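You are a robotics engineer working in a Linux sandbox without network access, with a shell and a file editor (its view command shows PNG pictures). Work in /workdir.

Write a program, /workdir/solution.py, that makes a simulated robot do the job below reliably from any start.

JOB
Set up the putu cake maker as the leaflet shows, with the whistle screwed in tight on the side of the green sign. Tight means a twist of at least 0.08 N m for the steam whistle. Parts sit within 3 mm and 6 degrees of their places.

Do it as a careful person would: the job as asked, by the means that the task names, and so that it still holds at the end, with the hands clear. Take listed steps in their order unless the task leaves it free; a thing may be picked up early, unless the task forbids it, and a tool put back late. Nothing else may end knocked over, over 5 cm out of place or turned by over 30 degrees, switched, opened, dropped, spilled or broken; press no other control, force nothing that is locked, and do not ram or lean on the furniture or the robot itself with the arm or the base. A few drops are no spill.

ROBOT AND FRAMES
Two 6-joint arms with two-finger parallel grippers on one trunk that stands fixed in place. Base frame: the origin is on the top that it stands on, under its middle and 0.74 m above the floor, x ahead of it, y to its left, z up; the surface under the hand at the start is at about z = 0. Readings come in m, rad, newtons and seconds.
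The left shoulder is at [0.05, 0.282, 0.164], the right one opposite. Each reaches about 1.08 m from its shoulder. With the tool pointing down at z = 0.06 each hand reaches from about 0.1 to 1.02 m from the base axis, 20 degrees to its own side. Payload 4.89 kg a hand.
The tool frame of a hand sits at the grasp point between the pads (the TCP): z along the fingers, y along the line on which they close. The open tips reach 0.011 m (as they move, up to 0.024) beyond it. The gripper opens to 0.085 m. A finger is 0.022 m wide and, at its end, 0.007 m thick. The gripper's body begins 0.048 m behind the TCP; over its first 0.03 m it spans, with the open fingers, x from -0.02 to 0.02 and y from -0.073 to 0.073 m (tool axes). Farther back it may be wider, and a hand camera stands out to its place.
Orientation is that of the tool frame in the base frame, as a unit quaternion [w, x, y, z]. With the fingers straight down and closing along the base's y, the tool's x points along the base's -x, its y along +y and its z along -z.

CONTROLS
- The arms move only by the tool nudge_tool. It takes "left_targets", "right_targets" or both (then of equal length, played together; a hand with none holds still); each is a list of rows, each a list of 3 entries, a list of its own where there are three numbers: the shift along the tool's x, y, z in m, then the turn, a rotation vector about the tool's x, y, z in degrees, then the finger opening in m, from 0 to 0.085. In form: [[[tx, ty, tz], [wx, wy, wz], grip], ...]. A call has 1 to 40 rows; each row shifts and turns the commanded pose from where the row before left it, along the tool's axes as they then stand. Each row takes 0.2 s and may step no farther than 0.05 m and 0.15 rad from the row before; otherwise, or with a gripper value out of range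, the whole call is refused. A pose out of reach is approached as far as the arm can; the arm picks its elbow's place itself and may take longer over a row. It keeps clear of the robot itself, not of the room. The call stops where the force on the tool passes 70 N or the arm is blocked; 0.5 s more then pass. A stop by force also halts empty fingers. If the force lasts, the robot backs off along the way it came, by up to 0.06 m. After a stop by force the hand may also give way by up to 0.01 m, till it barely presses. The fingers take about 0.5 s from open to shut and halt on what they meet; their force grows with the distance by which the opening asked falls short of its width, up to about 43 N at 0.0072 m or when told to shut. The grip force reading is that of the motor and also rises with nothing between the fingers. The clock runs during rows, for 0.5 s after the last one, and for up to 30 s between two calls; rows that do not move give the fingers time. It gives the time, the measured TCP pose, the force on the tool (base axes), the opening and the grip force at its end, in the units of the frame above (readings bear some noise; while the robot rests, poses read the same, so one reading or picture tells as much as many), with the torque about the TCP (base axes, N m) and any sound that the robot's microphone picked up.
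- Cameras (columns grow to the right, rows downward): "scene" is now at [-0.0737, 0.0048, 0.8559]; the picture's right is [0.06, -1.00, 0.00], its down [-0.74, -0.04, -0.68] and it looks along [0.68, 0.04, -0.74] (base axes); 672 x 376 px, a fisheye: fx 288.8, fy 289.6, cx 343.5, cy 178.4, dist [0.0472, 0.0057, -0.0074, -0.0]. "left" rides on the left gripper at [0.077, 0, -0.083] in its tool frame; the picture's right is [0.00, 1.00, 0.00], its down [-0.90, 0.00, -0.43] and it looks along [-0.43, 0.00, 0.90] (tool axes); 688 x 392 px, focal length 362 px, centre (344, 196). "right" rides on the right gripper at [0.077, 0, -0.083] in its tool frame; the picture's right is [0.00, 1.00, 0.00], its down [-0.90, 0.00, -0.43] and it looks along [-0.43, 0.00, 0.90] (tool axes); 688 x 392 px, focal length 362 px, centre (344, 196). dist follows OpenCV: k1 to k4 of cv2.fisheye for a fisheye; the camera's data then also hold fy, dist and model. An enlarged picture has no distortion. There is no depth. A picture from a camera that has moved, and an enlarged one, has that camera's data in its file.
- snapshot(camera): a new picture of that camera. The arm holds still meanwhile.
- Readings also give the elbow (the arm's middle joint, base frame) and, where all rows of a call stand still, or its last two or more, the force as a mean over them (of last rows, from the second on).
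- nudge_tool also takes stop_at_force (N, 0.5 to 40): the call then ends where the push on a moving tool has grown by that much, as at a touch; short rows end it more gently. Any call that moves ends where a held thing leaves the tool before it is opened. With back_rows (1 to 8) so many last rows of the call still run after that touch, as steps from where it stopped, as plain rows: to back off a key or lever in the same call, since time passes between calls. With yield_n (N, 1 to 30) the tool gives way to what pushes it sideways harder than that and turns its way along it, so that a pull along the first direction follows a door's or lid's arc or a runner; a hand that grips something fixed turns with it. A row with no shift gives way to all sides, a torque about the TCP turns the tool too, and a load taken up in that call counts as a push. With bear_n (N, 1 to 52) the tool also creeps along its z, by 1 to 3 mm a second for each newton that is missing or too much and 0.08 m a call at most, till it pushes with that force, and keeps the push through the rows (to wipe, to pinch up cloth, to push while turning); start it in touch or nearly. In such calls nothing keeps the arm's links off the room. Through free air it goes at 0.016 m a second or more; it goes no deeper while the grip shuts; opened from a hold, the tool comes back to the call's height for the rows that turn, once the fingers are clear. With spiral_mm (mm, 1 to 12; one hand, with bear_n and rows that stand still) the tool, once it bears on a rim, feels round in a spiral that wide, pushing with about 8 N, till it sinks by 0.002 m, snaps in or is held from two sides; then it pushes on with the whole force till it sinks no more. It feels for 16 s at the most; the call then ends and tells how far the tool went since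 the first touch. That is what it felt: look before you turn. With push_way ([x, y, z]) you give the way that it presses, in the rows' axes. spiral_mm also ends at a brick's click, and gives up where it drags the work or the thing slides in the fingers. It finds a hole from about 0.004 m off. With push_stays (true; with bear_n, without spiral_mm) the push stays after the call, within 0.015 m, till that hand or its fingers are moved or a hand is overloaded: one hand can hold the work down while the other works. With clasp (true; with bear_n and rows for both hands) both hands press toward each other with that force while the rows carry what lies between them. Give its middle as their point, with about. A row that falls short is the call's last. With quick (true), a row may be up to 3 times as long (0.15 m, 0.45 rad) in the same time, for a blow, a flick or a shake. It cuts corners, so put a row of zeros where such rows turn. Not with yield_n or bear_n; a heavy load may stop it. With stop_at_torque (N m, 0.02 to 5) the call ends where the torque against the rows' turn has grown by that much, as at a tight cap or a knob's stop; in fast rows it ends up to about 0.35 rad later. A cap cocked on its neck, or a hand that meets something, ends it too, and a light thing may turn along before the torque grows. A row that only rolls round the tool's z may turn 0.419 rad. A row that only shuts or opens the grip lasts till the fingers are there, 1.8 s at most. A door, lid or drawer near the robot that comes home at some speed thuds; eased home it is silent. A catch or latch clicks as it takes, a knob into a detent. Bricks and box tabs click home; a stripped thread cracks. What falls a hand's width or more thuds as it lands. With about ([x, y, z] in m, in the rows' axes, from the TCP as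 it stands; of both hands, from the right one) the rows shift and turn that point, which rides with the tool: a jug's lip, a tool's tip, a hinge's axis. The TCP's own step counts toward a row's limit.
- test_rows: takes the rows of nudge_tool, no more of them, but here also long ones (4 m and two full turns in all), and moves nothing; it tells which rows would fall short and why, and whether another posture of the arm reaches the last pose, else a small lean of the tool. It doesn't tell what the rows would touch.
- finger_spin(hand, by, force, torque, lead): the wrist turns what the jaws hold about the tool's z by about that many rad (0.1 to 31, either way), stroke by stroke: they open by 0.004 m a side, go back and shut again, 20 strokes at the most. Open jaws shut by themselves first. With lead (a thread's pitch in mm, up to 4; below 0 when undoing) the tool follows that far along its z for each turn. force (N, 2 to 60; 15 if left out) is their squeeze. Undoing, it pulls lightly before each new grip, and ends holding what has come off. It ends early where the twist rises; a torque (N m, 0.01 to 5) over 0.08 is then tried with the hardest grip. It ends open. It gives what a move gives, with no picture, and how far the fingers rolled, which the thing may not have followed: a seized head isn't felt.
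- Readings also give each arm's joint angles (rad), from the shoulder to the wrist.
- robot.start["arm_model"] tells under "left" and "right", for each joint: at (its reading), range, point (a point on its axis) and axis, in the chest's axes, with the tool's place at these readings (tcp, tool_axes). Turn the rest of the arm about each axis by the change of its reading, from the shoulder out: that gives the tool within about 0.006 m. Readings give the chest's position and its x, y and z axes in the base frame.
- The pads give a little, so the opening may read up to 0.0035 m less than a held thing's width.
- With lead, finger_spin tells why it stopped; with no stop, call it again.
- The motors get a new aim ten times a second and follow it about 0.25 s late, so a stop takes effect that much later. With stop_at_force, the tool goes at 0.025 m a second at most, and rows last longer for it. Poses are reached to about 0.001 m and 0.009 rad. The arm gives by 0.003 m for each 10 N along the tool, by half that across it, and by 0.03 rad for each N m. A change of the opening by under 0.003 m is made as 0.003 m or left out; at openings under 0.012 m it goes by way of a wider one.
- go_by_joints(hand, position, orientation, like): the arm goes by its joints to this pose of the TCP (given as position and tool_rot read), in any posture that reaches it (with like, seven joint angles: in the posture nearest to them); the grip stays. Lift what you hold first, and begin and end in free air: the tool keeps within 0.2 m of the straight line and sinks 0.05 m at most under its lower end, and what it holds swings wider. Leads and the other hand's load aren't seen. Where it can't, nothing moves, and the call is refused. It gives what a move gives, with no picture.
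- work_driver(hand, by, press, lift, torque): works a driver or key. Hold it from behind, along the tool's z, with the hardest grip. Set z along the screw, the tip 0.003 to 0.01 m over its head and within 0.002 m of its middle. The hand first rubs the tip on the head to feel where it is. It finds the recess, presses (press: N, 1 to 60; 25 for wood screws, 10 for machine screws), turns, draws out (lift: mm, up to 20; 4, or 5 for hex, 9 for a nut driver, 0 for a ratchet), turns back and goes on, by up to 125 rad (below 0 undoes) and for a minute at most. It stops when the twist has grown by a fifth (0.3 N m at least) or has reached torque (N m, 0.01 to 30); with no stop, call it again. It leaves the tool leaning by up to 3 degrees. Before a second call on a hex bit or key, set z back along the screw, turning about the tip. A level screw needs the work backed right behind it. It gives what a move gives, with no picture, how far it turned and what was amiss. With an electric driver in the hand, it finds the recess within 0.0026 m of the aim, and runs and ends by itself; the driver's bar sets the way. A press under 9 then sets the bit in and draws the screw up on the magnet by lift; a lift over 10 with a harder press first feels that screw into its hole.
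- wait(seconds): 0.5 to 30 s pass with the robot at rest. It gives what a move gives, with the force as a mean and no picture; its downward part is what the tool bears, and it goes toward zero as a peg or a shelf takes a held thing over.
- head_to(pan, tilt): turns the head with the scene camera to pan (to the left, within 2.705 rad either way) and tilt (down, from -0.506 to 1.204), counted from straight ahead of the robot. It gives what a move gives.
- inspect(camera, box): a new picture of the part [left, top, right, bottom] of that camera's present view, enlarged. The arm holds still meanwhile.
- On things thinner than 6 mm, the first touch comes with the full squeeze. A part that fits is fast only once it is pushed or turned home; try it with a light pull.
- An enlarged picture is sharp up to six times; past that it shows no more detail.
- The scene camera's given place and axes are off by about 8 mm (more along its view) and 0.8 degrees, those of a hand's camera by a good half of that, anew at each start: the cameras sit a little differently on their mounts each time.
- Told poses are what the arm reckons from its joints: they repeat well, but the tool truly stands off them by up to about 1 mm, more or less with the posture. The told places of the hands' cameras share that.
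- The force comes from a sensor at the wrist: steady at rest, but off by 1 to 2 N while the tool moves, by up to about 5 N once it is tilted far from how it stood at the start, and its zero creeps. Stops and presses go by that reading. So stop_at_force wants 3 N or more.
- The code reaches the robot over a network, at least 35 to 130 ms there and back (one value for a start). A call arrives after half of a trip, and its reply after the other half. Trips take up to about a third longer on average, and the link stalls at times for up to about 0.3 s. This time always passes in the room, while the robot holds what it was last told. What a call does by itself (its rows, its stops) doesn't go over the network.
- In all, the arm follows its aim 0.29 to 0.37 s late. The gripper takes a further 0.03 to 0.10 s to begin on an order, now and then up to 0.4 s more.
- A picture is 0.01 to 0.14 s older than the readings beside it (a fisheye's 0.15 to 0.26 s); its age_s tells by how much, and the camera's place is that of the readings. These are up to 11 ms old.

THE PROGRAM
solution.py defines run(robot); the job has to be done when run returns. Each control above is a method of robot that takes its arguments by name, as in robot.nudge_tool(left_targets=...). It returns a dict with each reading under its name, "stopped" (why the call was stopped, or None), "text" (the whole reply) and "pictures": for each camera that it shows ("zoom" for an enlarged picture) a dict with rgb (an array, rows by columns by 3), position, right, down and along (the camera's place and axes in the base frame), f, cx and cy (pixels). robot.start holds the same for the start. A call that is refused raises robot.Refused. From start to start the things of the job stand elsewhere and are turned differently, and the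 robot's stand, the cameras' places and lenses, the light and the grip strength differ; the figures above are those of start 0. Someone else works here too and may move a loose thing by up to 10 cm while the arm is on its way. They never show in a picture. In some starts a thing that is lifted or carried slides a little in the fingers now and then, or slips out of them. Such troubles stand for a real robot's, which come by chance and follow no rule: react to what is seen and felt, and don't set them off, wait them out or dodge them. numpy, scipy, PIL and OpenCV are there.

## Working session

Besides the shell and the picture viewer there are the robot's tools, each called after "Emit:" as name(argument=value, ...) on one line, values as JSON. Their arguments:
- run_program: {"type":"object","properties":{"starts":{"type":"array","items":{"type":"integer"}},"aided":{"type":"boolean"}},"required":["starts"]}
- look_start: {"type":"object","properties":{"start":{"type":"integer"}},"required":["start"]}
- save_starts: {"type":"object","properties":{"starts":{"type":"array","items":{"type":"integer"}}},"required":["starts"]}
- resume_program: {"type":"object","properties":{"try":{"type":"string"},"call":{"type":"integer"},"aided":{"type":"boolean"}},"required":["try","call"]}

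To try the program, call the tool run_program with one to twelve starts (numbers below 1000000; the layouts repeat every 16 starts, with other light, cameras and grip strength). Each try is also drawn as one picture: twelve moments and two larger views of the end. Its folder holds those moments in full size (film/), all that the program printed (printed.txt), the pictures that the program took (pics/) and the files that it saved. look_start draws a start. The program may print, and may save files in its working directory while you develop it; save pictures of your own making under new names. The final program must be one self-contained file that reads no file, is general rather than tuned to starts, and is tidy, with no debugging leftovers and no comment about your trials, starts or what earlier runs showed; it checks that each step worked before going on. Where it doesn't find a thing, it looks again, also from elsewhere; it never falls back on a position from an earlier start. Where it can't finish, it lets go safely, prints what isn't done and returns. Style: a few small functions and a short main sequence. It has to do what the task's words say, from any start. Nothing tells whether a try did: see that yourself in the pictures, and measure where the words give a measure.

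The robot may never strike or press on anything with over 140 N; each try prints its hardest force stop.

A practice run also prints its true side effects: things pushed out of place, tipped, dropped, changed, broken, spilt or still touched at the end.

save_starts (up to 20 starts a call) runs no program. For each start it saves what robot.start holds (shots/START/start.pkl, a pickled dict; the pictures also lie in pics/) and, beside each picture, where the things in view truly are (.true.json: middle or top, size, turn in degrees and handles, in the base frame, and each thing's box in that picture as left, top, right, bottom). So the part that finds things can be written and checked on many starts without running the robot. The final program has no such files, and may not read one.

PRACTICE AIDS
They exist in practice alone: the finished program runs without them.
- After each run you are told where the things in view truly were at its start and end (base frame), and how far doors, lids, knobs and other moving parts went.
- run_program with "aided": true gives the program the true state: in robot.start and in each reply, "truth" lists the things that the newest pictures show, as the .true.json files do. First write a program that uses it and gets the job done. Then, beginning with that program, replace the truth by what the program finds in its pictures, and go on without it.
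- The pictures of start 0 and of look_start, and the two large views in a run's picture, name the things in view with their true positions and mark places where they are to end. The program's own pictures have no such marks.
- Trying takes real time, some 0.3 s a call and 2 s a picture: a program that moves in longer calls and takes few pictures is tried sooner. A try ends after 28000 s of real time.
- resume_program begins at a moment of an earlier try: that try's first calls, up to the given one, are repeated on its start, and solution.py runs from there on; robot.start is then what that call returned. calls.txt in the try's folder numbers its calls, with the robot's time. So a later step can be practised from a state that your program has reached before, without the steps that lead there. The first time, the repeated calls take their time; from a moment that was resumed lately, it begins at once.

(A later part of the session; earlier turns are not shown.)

```bash
cd /workdir && cat src/e_bench.py src/f_survey.py
```

```text
# ---------------------------------------------------------------- moving among things

def between(a, b, wide=0.04):
    """The gap between two things, as long as it isn't wide."""
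    gaps = [wide]
    if norm(a.middle - b.middle) < a.shape.radius + b.shape.radius + wide:
        for skin, other in (a.skin, b), (b.skin, a):
            near = skin[norm(skin - other.middle, axis=1) < other.shape.radius + wide]
            gaps.append(other.distance(near).min(initial=wide))
    return min(gaps)


def clearance(arm, obstacles, opening, load, tool):
    """How far the arm stays clear with its tool at this pose; below zero where it can't be."""
    links, roll = arm.posture(tool)
    if links is None or abs(roll) > 2.95:
        return -1
    burden, obstacles = arm.burden(tool, opening, load), obstacles + [MAST]
    gap = 20 * (min((t.distance(links.centres) - links.radii).min() for t in obstacles + burden[1:]) - 6 * MM)
    return gap if gap < 0 else min(gap, *(between(a, b) for a in burden for b in obstacles + [TABLE]))


class Bench:
    """The things on the table, as last seen, and the two arms among them."""
    ATTITUDES = np.array([pose(turn=tilt * DEG * way[:3, 0]) @ spin @ DOWN for tilt in (0, 25, 50)
                          for way in spins(8 if tilt else 1) for spin in spins(8)])

    def __init__(self, robot):
        self.arms = [Arm(robot, "left"), Arm(robot, "right")]
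        self.things, self.maker, self.filled, self.troubles = [], None, [], (Trouble, robot.Refused)
        self.mishaps, self.dice, self.dead_ends = 0, np.random.default_rng(0), []

    def varied(self, costs):
        """The costs, jumbled after mishaps so that the next try goes another way."""
        return costs + 0.4 * self.mishaps * self.dice.random(len(costs))

    def doubt(self, arm, tool):
        """A cost for how often the arm has found no way to a posture like this."""
        wrists = [carried(goal, -0.24 * Z) for other, goal in self.dead_ends if other is arm]
        count = sum(norm((carried(tool, -0.28 * Z) - wrist)[:2]) < 0.05 for wrist in wrists)
        return 3 * count if count < 2 else np.inf

    def all(self, *shapes):
        return [thing for thing in self.things if thing.shape in shapes]

    def set_filled(self, seats):
        """Takes note of which seats on the lid hold their parts."""
        self.filled, self.maker.shape = seats, assembled(seats)

    def holder(self):
        return next((arm for arm in self.arms if arm.load), None)

    def other(self, arm):
        return self.arms[arm is self.arms[0]]

    def without(self, thing):
        return [other for other in self.things if other is not thing]

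    def on_board(self, but):
        """The other things, with only the stands of the board."""
        stands = Shape("stands", BOARD.solids[1:])
        return [Thing(stands, thing.pose) if thing.shape is BOARD else thing for thing in self.without(but)]

    def obstacles(self, arm, but=None):
        """What the arm has to keep clear of once the other arm is at home."""
        other = self.other(arm)
        return self.without(but) + other.body(other.home, 0.02)

    def routes(self, arm, goal):
        """Ways to the goal, in legs: up, across and down."""
        low = [min(t.skin[:, 2].min() for t in arm.burden(T, arm.opening, arm.load)) for T in (arm.tool, goal)]
        direct = [0] if norm((goal - arm.tool)[:2, 3]) < 0.03 else []
        for hub, height in product((None, 0.3, 0.45), direct + [0.11, 0.15, 0.2, 0.25, 0.31]):
            first, last = (shifted(T, max(height - z, 0) * Z) for T, z in zip((arm.tool, goal), low))
            via = [shifted(DOWN, [hub, (first[1, 3] + last[1, 3]) / 2, max(first[2, 3], last[2, 3])])] if hub else []
            yield [(arm.tool, first), (first, *via, last), (last, goal)]

    def travel(self, arm, goal):
        """Takes the arm to the goal by the first route that is clear. The other arm makes way."""
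        other = self.other(arm)
        if goal is not arm.home:
            self.park(other)
        gap = partial(clearance, arm, self.things + other.body(other.tool), max(arm.width, arm.opening), arm.load)
        ends = [(end, max(min(gap(end), 15 * MM) - 3 * MM, least))
                for end, least in ((arm.tool, -2), (goal, -2 if goal is arm.home else MM))]

        def clear(tool):
            """Near its ends, the route may come as close to things as they do."""
            return gap(tool) > min(20 * MM, *(need + 0.15 * norm((tool - end)[:2, 3]) for end, need in ends))

        for route in self.routes(arm, goal):
            legs = [arm.glide(*leg) for leg in route]
            path = [T for leg in legs for T in leg + leg[-1:] * (len(leg) > 1)]
            if all(map(clear, path)) and arm.reaches(path):
                return arm.follow(path)
        self.dead_ends.append((arm, goal))
        raise Trouble(f"the {arm.side} arm has no clear way")

    def reaches(self, arm, goal):
        """Whether the robot lets the arm go straight on to the goal."""
        reached = arm.reaches(arm.glide(arm.tool, goal))
        self.dead_ends += [] if reached else [(arm, goal)]
        return reached

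    def park(self, arm):
        if apart(arm.tool, arm.home)[0] > 0.02:
            self.travel(arm, arm.home)

    def face(self, point, distance, side=Z):
        """Brings a camera to look at the point from about that side. Returns its arm."""
        options, costs = list(product(self.arms, self.ATTITUDES)), []
        obstacles = {arm: self.obstacles(arm) for arm in self.arms}
        for k, (arm, attitude) in enumerate(options):
            camera = attitude @ arm.mount
            tool = shifted(attitude, point - carried(camera, distance * Z))
            options[k] = arm, tool
            costs.append(3 * angle(-camera[:3, 2], side) + 0.4 * apart(tool, DOWN)[1] + arm.strain(tool) + bool(arm.load))

        def surcharge(k):
            arm, tool = options[k]
            if clearance(arm, obstacles[arm], OPEN, arm.load, tool) < 0.03:
                return np.inf
            covers = [t for t in obstacles[arm] + arm.body(tool)[1:] + [MAST] if t.distance(point) > 15 * MM]
            eye, near = (tool @ arm.mount)[:3, 3], point + 0.04 * around(1, 1) + 0.04 * unit(side)
            return 6 * np.any([thing.hides(eye, near) for thing in covers], 0).mean()

        for k, _ in islice(by_cost(self.varied(np.array(costs)), surcharge), 6):
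            with suppress(Trouble):
                self.travel(*options[k])
                return options[k][0]
        raise Trouble("no camera gets a view")

    def picture(self, arm, about=None, size=None):
        other = self.other(arm)
        return arm.picture(about, size).among(other.body(other.tool))


# ---------------------------------------------------------------- finding things

FOUND, ASLANT = 0.35, Z - 0.6 * X
SPOTS = np.insert([(0.2, -0.15), (0.38, 0.22), (0.38, -0.4), (0.42, -0.1), (0.2, 0.2), (0.22, -0.42), (0.55, -0.4),
                   (0.4, 0.45), (0.1, -0.05), (0.4, -0.62)], 2, 0, 1)
# How high a large thing's origin is, how it may be turned (degrees), and its range in x and in y.
WHERE = {BOARD: ([0], range(-105, -74), (0.2, 0.5), (-0.4, 0.2)),
         LEAFLET: ([0], range(-110, -69, 2), (0.5, 0.8), (-0.5, 0.5)),
         LID: ([0.024], range(0, 180, 4), (0.05, 0.65), (-0.55, 0.4)),
         BOILER: ([0.087], range(0, 180, 4), (0.05, 0.6), (-0.55, 0.4))}


def find_large(bench, views, shape, heights, yaws, xs, ys):
    """Finds a large thing that stands about level. Adds views from elsewhere as long as it doesn't show."""
    middle, give = [np.mean(xs), np.mean(ys), heights[0]], np.array([1, 1, 1 if heights[0] else 0.01])
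    others = [thing for thing in bench.things if thing.shape is not shape]
    guesses = [Thing(shape, pose(middle, yaw * DEG * Z)) for yaw in yaws]
    shifts = grid(np.arange(*xs, 8 * MM), np.arange(*ys, 8 * MM), heights) - middle
    for spot in SPOTS[:7]:
        if len(views) > 1:
            thing = search([view.besides(others) for view in views], guesses, shifts, 8 * MM,
                           12 * MM * give, 0.05 * give[[2, 2, 0]], 8)
            if thing.score > FOUND:
                return thing
        views.append(bench.picture(bench.face(spot, 0.55)))
    raise Trouble(f"the {shape.name} isn't in sight")


def find_again(bench, view, thing):
    """Finds a large thing that has been moved or has fallen."""
    (x, y, z), yaw, views = thing.pose[:3, 3], heading(thing.pose[:3, 0]) / DEG, [view]
    heights, turn = ([0.024, 0.06, 0.097], 90) if thing.shape is LID else ([z], 24)
    thing.pose = find_large(bench, views, thing.shape, heights, yaw + np.arange(-turn, turn, 4),
                            (x - 0.14, x + 0.14), (y - 0.14, y + 0.14)).pose
    if thing.shape is LID:
        turn_to_hole(views, thing)


def turn_to_hole(views, lid):
    """Gives the lid the one of its two turns that has the whistle's hole where the pictures show a dark spot."""
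    def darkness(turn):
        rim, middle = (carried(turn, ring(radius, 0, 0, WHISTLE_HOLE)[0]) for radius in (9, 2))
        return sum(np.log((np.median(view.colours(rim)) + 8) / (np.median(view.colours(middle)) + 8))
                   for view in views if view.shows(rim).all())
    lid.pose = max(lid.pose @ spins(2), key=darkness)


def turn_to_sign(bench):
    """Looks at the boiler's long walls till the green sign shows, and gives it the turn that agrees."""
    boiler, wall = bench.maker, grid(np.arange(-75, 76, 3), [-55], np.arange(-52, -20, 2)) * MM
    for slope in (0.6, 0.6, 1.0, 1.0):
        sign = carried(boiler.pose, wall)
        arm = bench.face(sign.mean(0), 0.35, Z - slope * boiler.pose[:3, 1])
        view = bench.picture(arm).among(bench.things)
        red, green, blue = view.colours(sign)[view.shows(sign)].T
        if np.sum(green > 1.15 * np.maximum(red, blue) + 3) > 0.2 * len(green) + 30:
            return
        boiler.pose = boiler.pose @ pose(turn=np.pi * Z)
    raise Trouble("the green sign isn't in sight")


def levelled(thing):
    """The thing's pose if it stood level on the board."""
    return pose([*thing.pose[:2, 3], 12 * MM - thing.shape.skin[:, 2].min()], heading(thing.pose[:3, 0]) * Z)


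def sight(bench, views, least=FOUND):
    """Fits the maker's pose anew."""
    maker, step = bench.maker, 1.5 * MM
    poses = [levelled(maker) @ pose(turn=yaw * DEG * Z) for yaw in (0, -2, 2, -4, 4)] + [maker.pose]
    fit = track([view.among(bench.without(maker)) for view in views], [Thing(maker.shape, T) for T in poses],
                around(15 * MM, step), step, np.array([4, 4, 1]) * MM, np.array([0.004, 0.004, 0.03]))
    if fit.score < least:
        raise Trouble(f"the {maker.shape.name} is no longer where it was")
    maker.pose = fit.pose


def measure(bench, boiler):
    """Fits the boiler's pose closely, as the lid will hide it."""
    arm = bench.face(boiler.pose[:3, 3], 0.3)
    sight(bench, [bench.picture(arm, carried(boiler.pose, x * X), 0.16) for x in (-0.08, 0.08)], 0.5)


def gone(bench, view, thing):
    """Whether the view shows the thing's place without the thing."""
    view = view.among(bench.without(thing))
    return view.outline(thing)[2] == 1 and refine([view], thing, 2 * MM, 2 * MM, 0.03).score < FOUND


def scan(bench, spot, side=Z):
    """Looks down at a spot and brings up to date which small parts lie around it."""
    arm = bench.face(spot, 0.48, side)
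    whole, tried = bench.picture(arm), []
    feet = np.array([arm.base for arm in bench.arms] + [MAST.middle])

    def within(place, reach):
        return place[0] > 0.02 and norm((place - spot)[:2]) < reach and norm((place - feet)[:, :2], axis=1).min() > 0.105

    for part in bench.all(*PARTS):
        if within(part.middle, 0.25) and gone(bench, whole, part):
            if not recheck(bench, bench.picture(arm, part.middle, 0.14), part):
                bench.things.remove(part)
    while len(tried) < 16:
        fresh = [place for place in whole.besides(bench.things).strange_places()
                 if within(place, 0.3) and all(norm(place - old) > 0.025 for old in tried)]
        if not fresh:
            return
        tried.append(fresh[0])
        view = bench.picture(arm, fresh[0] + 0.02 * unit(whole.eye - fresh[0]), 0.14)
        part = identify(view.besides(bench.things), fresh[0])
        solid = [thing for thing in bench.things if thing.shape is not BOARD or part.axis[2] < 0.9]
        free = all(between(part, thing) > (-4 if thing.shape in PARTS else -9) * MM for thing in solid)
        if part.score > FOUND and within(part.middle, 0.35) and free:
            bench.things.append(part)


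def look_again(bench, spot):
    """Brings up to date what is known of all things around a spot."""
    view = bench.picture(bench.face(spot, 0.48))
    for thing in [bench.maker, *bench.all(LID)]:
        if gone(bench, view, thing):
            find_again(bench, view, thing)
    scan(bench, spot)


def survey(bench):
    """Finds everything on the table."""
    bench.things, views = [], [bench.picture(arm) for arm in bench.arms]
    views.append(bench.picture(bench.face(SPOTS[0], 0.55)))
    for shape, where in WHERE.items():
        bench.things.append(find_large(bench, views, shape, *where))
    board, _, lid, boiler = bench.things
    turn_to_hole(views, lid)
    for x in (0.28, 0, -0.28):
        with suppress(Trouble):
            scan(bench, carried(board.pose, [x, 0.03, 0]))
    bench.maker = boiler


def recheck(bench, view, thing, reach=15 * MM, likely=()):
    """Fits the thing's pose anew, starting also from other likely poses. Returns whether it is still about there."""
    others, step = bench.without(thing), max(2 * MM, thing.shape.radius / 60)
    guesses, turn = [Thing(thing.shape, T) for T in (*likely, thing.pose)], 0.1 if thing.shape in PARTS else 0.02
    fit = track([view.among(others)], guesses, around(reach, step), step, 4 * MM, turn)
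    if thing.shape in PARTS and fit.score < 0.45:
        place = view.on_level(view.pixels(thing.middle), thing.skin[:, 2].min())
        fit = best([polish(view.among(others), fit), identify(view.besides(others), place, [thing.shape], 0.03)])
    thing.pose, thing.score = (fit if fit.score > FOUND else thing).pose, fit.score
    return fit.score > FOUND
```

```bash
cd /workdir && cat src/g_plan.py src/h_steps.py
```

```text
# ---------------------------------------------------------------- planning

@dataclass(eq=False)
class Seat:
    """Where a part belongs: its place on a thing, how deep it goes in and how far short of that it may be let go."""
    shape: Shape
    place: np.ndarray
    depth: float
    short: float
    on: Thing
    turns: np.ndarray

    @property
    def poses(self):
        return self.on.pose @ pose(self.place) @ self.turns

    def offset(self, part):
        return self.on.local(part.middle) - self.place - part.shape.middle

    def holds(self, part):
        """Whether the part is in the seat, as far as a picture can tell."""
        slack = 2 if self.shape is WHISTLE else 1
        return np.all(np.abs(self.offset(part)) < np.array([2.5, 2.5, 4]) * MM * slack) and (
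            apart(self.poses, part.pose)[1].min() < 10 * DEG * slack)


@dataclass(eq=False)
class Grasp:
    """The tool's pose in a part's frame, and the part's width there."""
    pose: np.ndarray
    width: float
    cost: float = 0.0


# How high up a part is gripped, how wide it is there, how far the tips may reach past that point (mm), and a cost.
GRIPS = {BOILER: [(-12, 3, 10, 0)], LID: [(14, 22, 10, 0)], WHISTLE: [(47, 19, 14, 0)], NOZZLE: [(33.75, 45, 11, 0)],
         STRAINER: [(11, 27, 5.5, 0), (1, 37, 7, 0.2), (17, 27, 4, 1.5)], MOULD: [(45, 38, 18, 0), (15, 38, 18, 0)]}
BACK, ROOM = pose(-0.08 * Z), 14 * MM


@lru_cache(maxsize=None)
def grasps(shape):
    """All ways to grip a round part across its axis or end to end, the lid by its knob and the boiler by a wall."""
    walls = [turn @ pose(53.5 * MM * Y) @ spin for turn, spin in product(spins(2), repeat=2)]
    found, frames = [], {BOILER: walls, LID: pose(KNOB * MM * Y) @ spins(24)}.get(shape, spins(24))
    for (height, width, bite, cost), less, slant in product(GRIPS[shape], (0, 2.5, 6, 10), range(-165, 181, 15)):
        G = pose(height * MM * Z, slant * DEG * Y) @ DOWN @ pose(((bite - less) * MM - tip(width * MM)) * Z)
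        if bite - less >= 3 and between(Thing(hand((width + 2) * MM), frames[0] @ G), Thing(shape, pose())) > 0.6 * MM:
            found += [Grasp(frame @ G, width * MM, cost + 2 * less / bite) for frame in frames]
    if length := {WHISTLE: 59 * MM, MOULD: 60 * MM}.get(shape):
        ends = pose(shape.middle, np.pi / 2 * X) @ pose((5 * MM - tip(length)) * Z)
        found += [Grasp(frame @ ends @ spin, length, 3) for frame in frames for spin in spins(2)]
    return found


def awkwardness(arm, tools):
    """A cost for each pose of the tool: for its lean, its turn and its reach."""
    tilt = np.arccos(np.clip(-tools[:, 2, 2], -1, 1))
    cost = 0.5 * tilt + 1.5 * tilt ** 2 + 0.1 * (1 + tools[:, 0, 0]) + arm.strain(tools)
    return np.where(tilt < 64 * DEG, cost, np.inf)


class Planner:
    """Weighs up grasps and ways to put a part down, as things stand now."""

    def __init__(self, bench, part=None):
        self.bench, self.known = bench, {}
        self.obstacles = {arm: bench.obstacles(arm, part) for arm in bench.arms}

    def risk(self, arm, tool, opening, load=None):
        """A cost for how near the arm comes to things at this pose and on its ways to and from it."""
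        key = arm, opening, (tool.round(4) + 0).tobytes()
            gap = partial(clearance, arm, self.obstacles[arm], opening)
            ways = [(None, tool @ BACK)] + [(load if z > 0.03 else None, shifted(tool, z * Z)) for z in (0.012, 0.04, 0.1)]
            fits = abs(arm.posture(tool)[1]) < 2.6 and gap(None, tool) > 0.8 * MM
            least = min(gap(*way) for way in ways) if fits else 0
            self.known[key] = max(12 * MM / least - 1, 0) + self.bench.doubt(arm, tool) if least > 2 * MM else np.inf

    def way(self, arm, grasp, seat):
        """The number of the best of the seat's poses for a part held like this, and its cost."""
        tools, load = pose(seat.short * Z) @ seat.poses @ grasp.pose, Thing(seat.shape, inverse(grasp.pose))
        ways = by_cost(awkwardness(arm, tools), lambda k: self.risk(arm, tools[k], grasp.width + 8 * MM, load))
        return next(ways, (None, np.inf))

    def grasp(self, part, seat):
        """The arm and the grasp that best take the part to the seat, if any does."""
        choices = grasps(part.shape)
        tools = part.pose @ np.array([grasp.pose for grasp in choices])
        upright = (-seat.poses[:, 2] @ inverse(part.pose) @ tools[:, :, 2].T).max(0)
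        extra = [grasp.cost for grasp in choices] + np.where(upright > np.cos(64 * DEG), 2 * (1 - upright), np.inf)
        options = list(product(self.bench.arms, range(len(choices))))

        def surcharge(k):
            arm, n = options[k]
            risk = self.risk(arm, tools[n], choices[n].width + ROOM)
            return risk + self.way(arm, choices[n], seat)[1] if risk < np.inf else risk

        costs = np.concatenate([awkwardness(arm, tools) + extra for arm in self.bench.arms])
        for k, _ in by_cost(self.bench.varied(costs), surcharge):
            return options[k][0], choices[options[k][1]]
        return None


def seats_on(maker):
    """The seats on the lid, in the leaflet's order."""
    either_end = np.concatenate([spins(24), spins(24) @ pose(60 * MM * Z, np.pi * X)])
    rows = (NOZZLE, -14, 14, 6, spins(24)), (STRAINER, 14, 11, 7.5, spins(24)), (MOULD, 16, 20, 5, either_end)
    return [Seat(WHISTLE, np.array([0, WHISTLE_HOLE, -9]) * MM, 9 * MM, 6 * MM, maker, spins(24))] + [
        Seat(shape, np.array([x, 0, z]) * MM, depth * MM, short * MM, maker, turns)
        for shape, z, depth, short, turns in rows for x in HOLES]


def roomy_place(bench, boiler):
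    """The nearest place to drag the boiler to where it is well on the board and no shoulder can meet the maker."""
    def gaps(shape, frame, points):
        near = points[norm(points - frame[:3, 3], axis=1) < 0.35]
        return Thing(shape, frame).distance(near - shifts[..., None, :]).min(-1, initial=1)

    board, = bench.all(BOARD)
    flat = levelled(boiler)
    shifts = spins(36)[:, None, :3, 0] * np.arange(0, 0.16, 5 * MM)[:, None]
    sweeps = np.concatenate([arm.base + SHOULDER * spins(72)[:, :3, 0] for arm in bench.arms])
    shoulders = np.min([gaps(assembled(seats_on(boiler)), T @ pose(3 * MM * Z), sweeps) for T in flat @ spins(2)], 0)
    room = np.min([gaps(BOILER, flat, thing.skin) for thing in bench.on_board(boiler) + [MAST]], 0)
    places = board.local(flat[:3, 3] + shifts)
    costs = norm(shifts, axis=-1) + sum(weight * np.maximum(lack, 0) for weight, lack in (
        (20, 0.092 - shoulders), (5, np.abs(places[..., 1]) - 0.135), (1, 0.025 - room)))
    costs[np.minimum.accumulate(room, 1) < min(10 * MM, room[0, 0] - MM)] = np.inf
    turn = pose(turn=turn_of(inverse(board.pose) @ flat))
    return Seat(BOILER, places.reshape(-1, 3)[costs.argmin()], 0, 0, board, turn[None])


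def resting_places(bench, part):
    """Free places on the board where the part can be stood, or else laid."""
    board, = bench.all(BOARD)
    spots = grid(np.arange(-380, 381, 20), np.arange(-120, 121, 20), [12]) * MM
    above = carried(board.pose, spots) + 0.04 * Z
    room = np.min([thing.distance(above) + 0.03 * (thing.shape in PARTS) for thing in bench.on_board(part)], 0)
    merit = np.minimum(room, 0.085) - 0.2 * norm(above - [0.4, -0.05, 0.05], axis=1)
    for tilt in [tilt for tilt in RESTS[part.shape] if tilt < angle(part.axis, Z) / DEG + 10]:
        lying = pose(turn=tilt * DEG * Y) @ pose(-part.shape.middle)
        lying = shifted(lying, -Thing(part.shape, lying).skin[:, 2].min() * Z)
        turns = (spins(12 if tilt else 1)[:, None] @ lying @ spins(24)).reshape(-1, 4, 4)
        yield Seat(part.shape, spots[merit.argmax()], 0, 3 * MM, board, turns)


# ---------------------------------------------------------------- taking and placing

def close_in(arm, goal):
    """Moves the open fingers forward to the goal, unless they touch something."""
    arm.move(goal @ pose(-0.045 * Z))
    if arm.feel(goal, 0.005, 5):
        arm.move(goal @ BACK)
        raise Trouble("the fingers met something")


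def reach_for(bench, part, choose):
    """Brings open fingers around the part, looking at it anew on the way. Returns the arm and its grasp."""
    for _ in range(4):
        arm, grasp = choose()
        arm.opening, expected = grasp.width + ROOM, part.pose
        bench.travel(arm, part.pose @ grasp.pose @ (BACK @ BACK if part.shape is BOILER else BACK))
        if not recheck(bench, bench.picture(arm, part.middle, 2 * part.shape.radius + 0.05), part):
            raise Trouble(f"the {part.shape.name} is no longer where it was")
        goal = part.pose @ grasp.pose
        near = np.all(np.less(apart(part.pose, expected), (12 * MM, 8 * DEG)))
        if near and Planner(bench, part).risk(arm, goal, arm.opening) < np.inf and bench.reaches(arm, goal):
            close_in(arm, goal)
            return arm, grasp
    raise Trouble(f"the {part.shape.name} doesn't look the same twice")


def grip(bench, part, seat):
    """Grips the part so that it can go to the seat. Returns the arm."""
    def choose():
        if plan := Planner(bench, part).grasp(part, seat):
            return plan
        raise Trouble(f"there is no way to grip the {part.shape.name}")

    arm, grasp = reach_for(bench, part, choose)
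    arm.set_fingers(0)
    if abs(arm.width - grasp.width) > min(4 * MM, 0.6 * grasp.width):
        let_go(arm, grasp.width + ROOM)
        raise Trouble(f"the fingers missed the {part.shape.name}")
    return arm


def take(bench, part, seat):
    """Picks up the part so that it can go to the seat. Returns the arm."""
    arm = grip(bench, part, seat)
    bench.things.remove(part)
    arm.load, arm.grip = Thing(part.shape, inverse(arm.tool) @ part.pose), arm.width
    arm.move(shifted(arm.tool, 0.05 * Z), 0.015)
    return arm


def let_go(arm, opening):
    arm.set_fingers(opening)
    arm.load = None
    arm.move(arm.tool @ BACK, 0.02)


def check_load(arm, view):
    """Fits the load's pose in the fingers anew, as it may have slid."""
    view.covers = [cover for cover in view.covers if cover.shape is not arm.load.shape]
    held, steps = arm.held, np.arange(-16, 17, 1.5) * MM
    guesses = [Thing(held.shape, turned(held.pose, a * DEG * arm.tool[:3, 1], arm.tool[:3, 3])) for a in (0, -9, 9)]
    fit = track([view], guesses, grid(steps, [0], steps) @ arm.tool[:3, :3].T, 1.5 * MM, 3 * MM, 0.05)
    fit = polish(view, fit) if fit.score < 0.42 else fit
    if fit.score < 0.8 * FOUND:
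        raise Trouble(f"the {held.shape.name} doesn't show in the fingers")
    arm.load.pose = inverse(arm.tool) @ fit.pose


def put(bench, arm, seat):
    """Lowers the load into the seat and lets go once it rests there. Returns the part, unless there is no way."""
    def above(height):
        return shifted(seat.poses[k] @ inverse(arm.load.pose), height * seat.on.axis)

    def lacking():
        return (arm.tool - above(0))[:3, 3] @ seat.on.axis

    for _ in range(3):
        k, _ = Planner(bench).way(arm, Grasp(inverse(arm.load.pose), arm.grip), seat)
        if k is None:
            break
        bench.travel(arm, above(seat.depth + 0.035))
        view = bench.picture(arm, carried(seat.poses[k], 0.03 * Z), 2 * seat.shape.radius + 0.09)
        if seat.on.shape not in (BOARD, BOILER):
            sight(bench, [view])
        check_load(arm, view)
        if Planner(bench).risk(arm, above(seat.short), arm.grip) < np.inf and bench.reaches(arm, above(0)):
            arm.move(above(seat.depth + 5 * MM), 0.015)
            arm.move(above(seat.depth + 4 * MM))
            touched = arm.feel(above(-5 * MM), 0.001, 4)
            if seat.short < lacking() < seat.depth + 3 * MM:
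                touched = arm.feel(shifted(arm.tool, -(lacking() + 5 * MM) * seat.on.axis), 0.001, 7)
            if seat.short < lacking() < seat.depth + 3 * MM:
                arm.wiggle(-seat.on.axis)
            if not touched or lacking() > seat.short:
                arm.move(above(seat.depth + 0.02), 0.015)
                raise Trouble(f"the {seat.shape.name} doesn't go in")
            bench.things.append(arm.held)
            let_go(arm, arm.grip + 8 * MM)
            return bench.things[-1]
    return None


def sits(bench, arm, part, seat):
    """Looks whether the part sits in its seat."""
    view = bench.picture(arm, part.middle, 2 * part.shape.radius + 0.08)
    if seat.shape is not LID:
        sight(bench, [view], 0.8 * FOUND)
    seated = seat.poses[apart(seat.poses, part.pose)[1].argmin()]
    return recheck(bench, view, part, 8 * MM, [seated]) and seat.holds(part)


def screw_in(bench, whistle, seat):
    """Grips the whistle in line with its hole and turns it till it is tight."""
    height = seat.on.local(whistle.pose[:3, 3])[2] - seat.place[2] + 33 * MM + tip(19 * MM)
    planner, grasp = Planner(bench, whistle), Grasp(pose(height * Z) @ DOWN, 19 * MM)
    arm = min(bench.arms, key=lambda arm: planner.way(arm, grasp, seat)[1] - apart(arm.tool, arm.home)[0])
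    k, arm.opening = planner.way(arm, grasp, seat)[0], grasp.width + ROOM
    if k is None:
        raise Trouble("there is no way to turn the whistle")
    bench.travel(arm, seat.poses[k] @ grasp.pose @ BACK)
    sight(bench, [bench.picture(arm, seat.poses[k][:3, 3], 0.16)])
    close_in(arm, seat.poses[k] @ grasp.pose)
    tight = any(arm.spin() for _ in range(6))
    let_go(arm, grasp.width + ROOM)
    whistle.pose = seat.poses[k]
    if not (sits(bench, arm, whistle, seat) and tight and (whistle.pose - seat.poses[k])[:3, 3] @ seat.on.axis < 2.5 * MM):
        raise Trouble("the whistle isn't screwed home")
```

```bash
cd /workdir && cat src/i_job.py src/y_run.py src/z_debug.py
```

```text
# ---------------------------------------------------------------- the job

def candidates(bench, seat):
    """The loose parts for this seat, with those on the maker first. Looks for more if there are none."""
    for side, spot in product((Z, ASLANT), [seat.poses[0][:3, 3], *SPOTS]):
        if parts := bench.all(seat.shape):
            return sorted(parts, key=lambda part: (part.score < FOUND, bench.maker.distance(part.middle) > 0.04,
                                                   part.axis[2] < 0.9, norm(seat.offset(part))))
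        with suppress(Trouble):
            scan(bench, spot, side)
    raise Defeat(f"a {seat.shape.name} is nowhere in sight")


def fetch(bench, seat):
    """Picks up a part for the seat, or else to put it where it is easier to take. Returns the arm."""
    for part in candidates(bench, seat):
        for target in chain([seat], resting_places(bench, part)):
            if Planner(bench, part).grasp(part, target):
                return take(bench, part, target)
        view = bench.picture(bench.face(part.middle, 0.25), part.middle, 2 * part.shape.radius + 0.07)
        if not recheck(bench, view, part) and part.shape in PARTS:
            bench.things.remove(part)
    raise Trouble(f"there is no way to grip a {seat.shape.name}")


def set_down(bench, arm):
    """Puts the load on a free place of the board."""
    if not any(put(bench, arm, rest) for rest in resting_places(bench, arm.held)):
        raise Trouble(f"there is no place for the {arm.load.shape.name}")


def bring(bench, seat):
    """Brings a part to the seat, by way of the board if need be, and sees that it sits there. Returns the part."""
    there = [] if bench.holder() else [part for part in candidates(bench, seat) if norm(seat.offset(part)) < 0.025]
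    if there and sits(bench, bench.face(there[0].middle, 0.25, ASLANT), there[0], seat):
        return there[0]
    if seat.shape is LID and not there:
        measure(bench, seat.on)
    for _ in range(5):
        arm = bench.holder() or fetch(bench, seat)
        if part := put(bench, arm, seat):
            if sits(bench, arm, part, seat):
                return part
            raise Trouble(f"the {seat.shape.name} doesn't sit")
        set_down(bench, arm)
    raise Trouble(f"no arm gets the {seat.shape.name} to its place")


def fill(bench, seat):
    """Fits a part in the seat. From then on it counts as a piece of the maker."""
    part = bring(bench, seat)
    if seat.shape is WHISTLE:
        screw_in(bench, part, seat)
    if seat.shape is LID:
        bench.maker.pose = part.pose
    bench.things.remove(part)
    bench.set_filled(bench.filled + [seat] * (seat.shape is not LID))


def make_room(bench):
    """If the boiler stands near a shoulder or on the board's edge, drags it clear."""
    boiler, seat = bench.maker, roomy_place(bench, bench.maker)
    if norm(seat.poses[0][:2, 3] - boiler.pose[:2, 3]) > 7 * MM:
        arm = grip(bench, boiler, seat)
        hold = inverse(arm.tool) @ boiler.pose
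        stopped = arm.feel(seat.poses[0] @ inverse(hold), 0.008, 20)
        boiler.pose = arm.tool @ hold
        let_go(arm, 0.02)
        if stopped:
            raise Trouble("the boiler doesn't slide")


def reopen(bench, seat):
    """Counts the seat's part as loose again, so that it is looked at anew."""
    bench.set_filled([other for other in bench.filled if other is not seat])
    bench.things.append(Thing(seat.shape, seat.poses[0], 1))


def recover(bench):
    """Frees the arm that was at work and looks where things are now."""
    arm = max(bench.arms, key=lambda arm: apart(arm.tool, arm.home)[0])
    spot = carried(arm.tool, 0.05 * Z) * [1, 1, 0]
    arm.move(shifted(arm.tool, 0.04 * Z), 0.015)
    if arm.load and arm.width < arm.grip - 5 * MM:
        bench.things += [Thing(LID, pose(spot + 0.024 * Z))] * (arm.load.shape is LID)
        arm.load = None
    arm.set_fingers(0 if arm.load else OPEN)
    if bench.maker:
        look_again(bench, spot)


def persist(bench, step, *arguments):
    """Takes a step, and after each mishap looks round and takes it again."""
    bench.dead_ends = []
    for bench.mishaps in range(8):
        try:
            return step(bench, *arguments)
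        except bench.troubles as trouble:
            print(f"Mishap: {(reason := trouble)}.")
            with suppress(*bench.troubles):
                recover(bench)
    raise Defeat(reason)


def get_ready(bench):
    """Raises the arms and calibrates their cameras, against another background if need be."""
    for arm in bench.arms:
        arm.move(shifted(arm.tool, (arm.home[2, 3] - 0.08 - arm.tool[2, 3]) * Z))
    for arm in bench.arms:
        bench.travel(arm, arm.home)
        arm.move(arm.home @ pose(turn=0.3 * np.sin(2 * bench.mishaps) * Z))
        arm.calibrate()


def set_up(bench):
    with suppress(Defeat):
        persist(bench, make_room)
    persist(bench, turn_to_sign)
    persist(bench, fill, Seat(LID, 3 * MM * Z, 10 * MM, 4.5 * MM, bench.maker, spins(1)))
    seats = seats_on(bench.maker)
    for seat in seats:
        persist(bench, fill, seat)
    for seat in seats[-4:]:
        reopen(bench, seat)
        persist(bench, fill, seat)


def withdraw(bench, arm):
    """Empties the hand, on a free place or else on what lies below it, and parks the arm."""
    with suppress(*bench.troubles):
        if arm.load:
            set_down(bench, arm)
    with suppress(*bench.troubles):
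        if arm.load:
            arm.feel(shifted(arm.tool, -arm.tool[2, 3] * Z), 0.025, 4)
            let_go(arm, arm.grip + ROOM)
        bench.park(arm)


def run(robot):
    bench = Bench(robot)
    try:
        persist(bench, get_ready)
        persist(bench, survey)
        set_up(bench)
        print("The putu cake maker is set up.")
    except Defeat as reason:
        print(f"Not done: {reason}. On the lid so far: {[seat.shape.name for seat in bench.filled]}.")
    for arm in sorted(bench.arms, key=lambda arm: not arm.load):
        withdraw(bench, arm)


# ================================================================ development only
import pickle, time, builtins, traceback
T0 = time.time(); LOG = []; CALLS = [0]; TRUTH = [None]; SPY = [None]; TXT = []; EVENTS = []
def note(*a):
    TXT.append('c%d t%.0f p%d ' % (CALLS[0], SPY[0].t if SPY[0] else 0, len(LOG) - 1) + ' '.join(str(x) for x in a))
def print(*a):
    note('##', *a); EVENTS.append('c%d p%d ' % (CALLS[0], len(LOG) - 1) + ' '.join(map(str, a)).replace('Mishap: ', '').replace('the ', '').replace('; commanded pose is now measured one', '').replace(' arm was stopped:', '').replace('stopped in ', ''))
def show(t):
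    return "%s %s tilt %.0f yaw %.1f score %.2f" % (t.shape.name, (t.middle * 1e3).round(1), angle(t.axis, Z) / DEG, heading(t.pose[:3, 0]) / DEG, t.score)
def vs_truth(t):
    c = [u for u in TRUTH[0] or [] if t.shape.name.replace('maker', 'lid') in u['name'] and 'leaflet' not in u['name']]
    if not c: return ''
    m = carried(t.pose, LID.middle) if t.shape.name == 'maker' else t.middle
    u = min(c, key=lambda u: norm(m - u['centre']))
    return 'err %s (true tilt %d)' % (((m - u['centre']) * 1e3).round(1), u['tilt'])
def pack(t):
    return (t.shape.name, t.pose, t.score) + (([(s.shape.name, s.place) for s in BENCH[0].filled],) if t.shape.name == 'maker' else ())
BENCH = [None]
_picture = Bench.picture
def picture(self, arm, about=None, size=None):
    BENCH[0] = self
    v = _picture(self, arm, about, size)
    o = self.other(arm)
    LOG.append(dict(png=cv2.imencode('.png', v.rgb[:, :, ::-1])[1], camera=v.camera, f=v.f, centre=v.centre, side=arm.side, tool=arm.tool, width=arm.width,
                    load=pack(arm.load) if arm.load else None, other=(o.tool, o.width), about=about, size=size, things=[pack(t) for t in self.things], fits=[], call=CALLS[0], truth=TRUTH[0]))
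    return v
Bench.picture = picture
def wrap(name, after=None, before=None):
    f = globals()[name]
    def g(*a, **k):
        s = before(*a, **k) if before else None
        try:
            r = f(*a, **k)
        except Trouble as e:
            note(name, 'raised', e); raise
        if after: after(r, s, *a, **k)
        return r
    globals()[name] = g
def fitted(t):
    if LOG: LOG[-1]['fits'].append(pack(t))
wrap('identify', lambda r, s, view, place, *a: (fitted(r), note('identify', (place * 1e3).round(), '->', show(r), vs_truth(r))))
wrap('find_again', before=lambda bench, view, thing: note('find again', thing.shape.name))
def wrapm(name):
    f = getattr(Arm, name)
    def g(arm, *a, **k):
        T = arm.tool; r = f(arm, *a, **k)
        if arm.load: note('  ', name, 'went', ((arm.tool - T)[:3, 3] * 1e3).round(1), 'short of goal', ((arm.tool - a[0])[:3, 3] * 1e3).round(1) if name == 'feel' else SPY[0].text, arm.force)
        return r
    setattr(Arm, name, g)
wrapm('feel'); wrapm('wiggle')
wrap('find_large', lambda r, s, *a: (fitted(r), note('large', show(r), vs_truth(r))))
wrap('recheck', lambda r, s, bench, view, thing, *a: (fitted(thing), note('recheck', r, show(thing), 'moved', ((thing.pose - s)[:3, 3] * 1e3).round(1), '%.1f deg' % (apart(thing.pose, s)[1] / DEG), vs_truth(thing))), lambda bench, view, thing, *a: thing.pose)
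def after_load(r, s, arm, view):
    t = arm.burden(arm.tool, 0, arm.load)[1]; t.score = rated([view], t).score; fitted(t)
    note('load', show(t), 'slid', ((carried(arm.load.pose, t.shape.middle) - carried(s, t.shape.middle)) * 1e3).round(1), '%.1f deg' % (angle(arm.load.axis, s[:3, 2]) / DEG), vs_truth(t))
wrap('check_load', after_load, lambda arm, view: arm.load.pose.copy())
wrap('reach_for', lambda r, s, bench, part, choose: note('reached', r[0].side, 'lean %.0f' % (angle(r[0].tool[:3, 2], -Z) / DEG), 'grasp', (r[1].pose[:3, 3] * 1e3).round(1), 'slant %.0f' % (angle(r[1].pose[:3, 2], -Z) / DEG), 'w', r[1].width))
wrap('take', lambda r, s, *a: note('took', r.load.shape.name, 'grip %.1f -> %.1f' % (r.grip * 1e3, r.width * 1e3)))
wrap('put', lambda r, s, bench, arm, seat: note('put', seat.shape.name, 'REST' if not seat.depth else '', (seat.place * 1e3).round(), None if r is None else ((r.pose - seat.poses[0])[:3, 3] * 1e3).round(1)))
wrap('sits', lambda r, s, bench, arm, part, seat: note('sits', r, ((part.middle - carried(seat.poses[0], part.shape.middle)) * 1e3).round(1), '%.1f deg' % (angle(part.axis, seat.on.axis) / DEG)))
wrap('scan', lambda r, s, bench, spot, *a: note('scanned', (spot * 1e3).round(), ''.join(sorted(t.shape.name[0] for t in bench.all(*PARTS)))))
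wrap('survey', lambda r, s, bench: [note('   ', show(t)) for t in bench.things])
wrap('reopen', before=lambda bench, seat: note('======== review'))
wrap('sight', lambda r, s, bench, views, *a: (fitted(t := rated([v.among(bench.without(bench.maker)) for v in views], bench.maker)), note('sight', show(t), 'moved', ((t.pose - s)[:3, 3] * 1e3).round(1), '%.1f deg' % (apart(t.pose, s)[1] / DEG), vs_truth(t))), lambda bench, *a: bench.maker.pose)
wrap('fill', before=lambda bench, seat: note('======== fill', seat.shape.name))
DROPS, MAXDROPS, SEED, MAXEVENTS, MAXTIME = dict(lid=.3, whistle=.5, nozzle=.2, strainer=.25, mould=.3), 3, 0, 10, 3000
class Spy:
    def __init__(s, robot): s.r = robot; s.start = robot.start; s.Refused = robot.Refused; s.t = 0; SPY[0] = s; s.drops = 0; s.rng = np.random.default_rng(int(robot.start['pictures']['scene']['rgb'].sum()) + SEED)
    def __getattr__(s, name):
        def call(**k):
            if len(EVENTS) > MAXEVENTS + s.drops or time.time() - T0 > MAXTIME: raise RuntimeError('dev limit')
            dropped = False
            key = 'left_targets' if 'left_targets' in k else 'right_targets'
            if name == 'nudge_tool' and len(k) == 1 and BENCH[0] and (a := BENCH[0].holder()) and a.side in key and len(k[key]) > 8 and s.drops < MAXDROPS and s.rng.random() < DROPS.get(a.load.shape.name, 0):
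                n = int(s.rng.integers(1, min(len(k[key]), 12))); s.drops += 1; dropped = True
                k = {key: k[key][:n] + [[k[key][n][0], k[key][n][1], a.grip + 0.012]] + [[[0, 0, 0], [0, 0, 0], a.grip + 0.012]] * 2 + [[[0, 0, 0], [0, 0, 0], 0]] * 2}
            r = getattr(s.r, name)(**k)
            if dropped: r = dict(r, stopped='TESTDROP ' + a.load.shape.name)
            CALLS[0] += 1; s.t = r.get('t', s.t); TRUTH[0] = r.get('truth')
            if name == 'test_rows' and 'every row is in reach' not in r['text']: note('  test_rows:', r['text'][:300])
            side = k.get('hand') or ('left' if 'left_targets' in k else 'right')
            s.text = ' '.join(l for l in r['text'].split('\n') if not l.startswith(('left_', 'right_', 'chest', 'head', 't:')))[:260]
            if r.get('stopped') and 'as much as was asked' not in r['stopped']: note('  ', name, 'stopped:', r['stopped'], r[side + '_ft_force'], r[side + '_ft_torque'])
            if name == 'finger_spin': note('  spin', s.text, r[side + '_position'], r[side + '_grip_width'])
            for key in r:
                if 'sound' in key and r[key]: print(key, r[key])
            return r
        return call
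_run = run
def run(robot):
    t0 = time.time(); c0 = time.process_time(); spy = Spy(robot)
    try:
        _run(spy)
    except Exception:
        builtins.print(traceback.format_exc()[-500:] if 'dev limit' not in traceback.format_exc()[-30:] else 'DEV LIMIT')
    finally:
        builtins.print('; '.join(EVENTS)[:900])
        builtins.print('real %.0f s, cpu %.0f s, sim %.0f s, calls %d, pictures %d' % (time.time() - t0, time.process_time() - c0, spy.t, CALLS[0], len(LOG)))
        pickle.dump(LOG, open('log.pkl', 'wb')); open('log.txt', 'w').write('\n'.join(TXT) + '\n')
```

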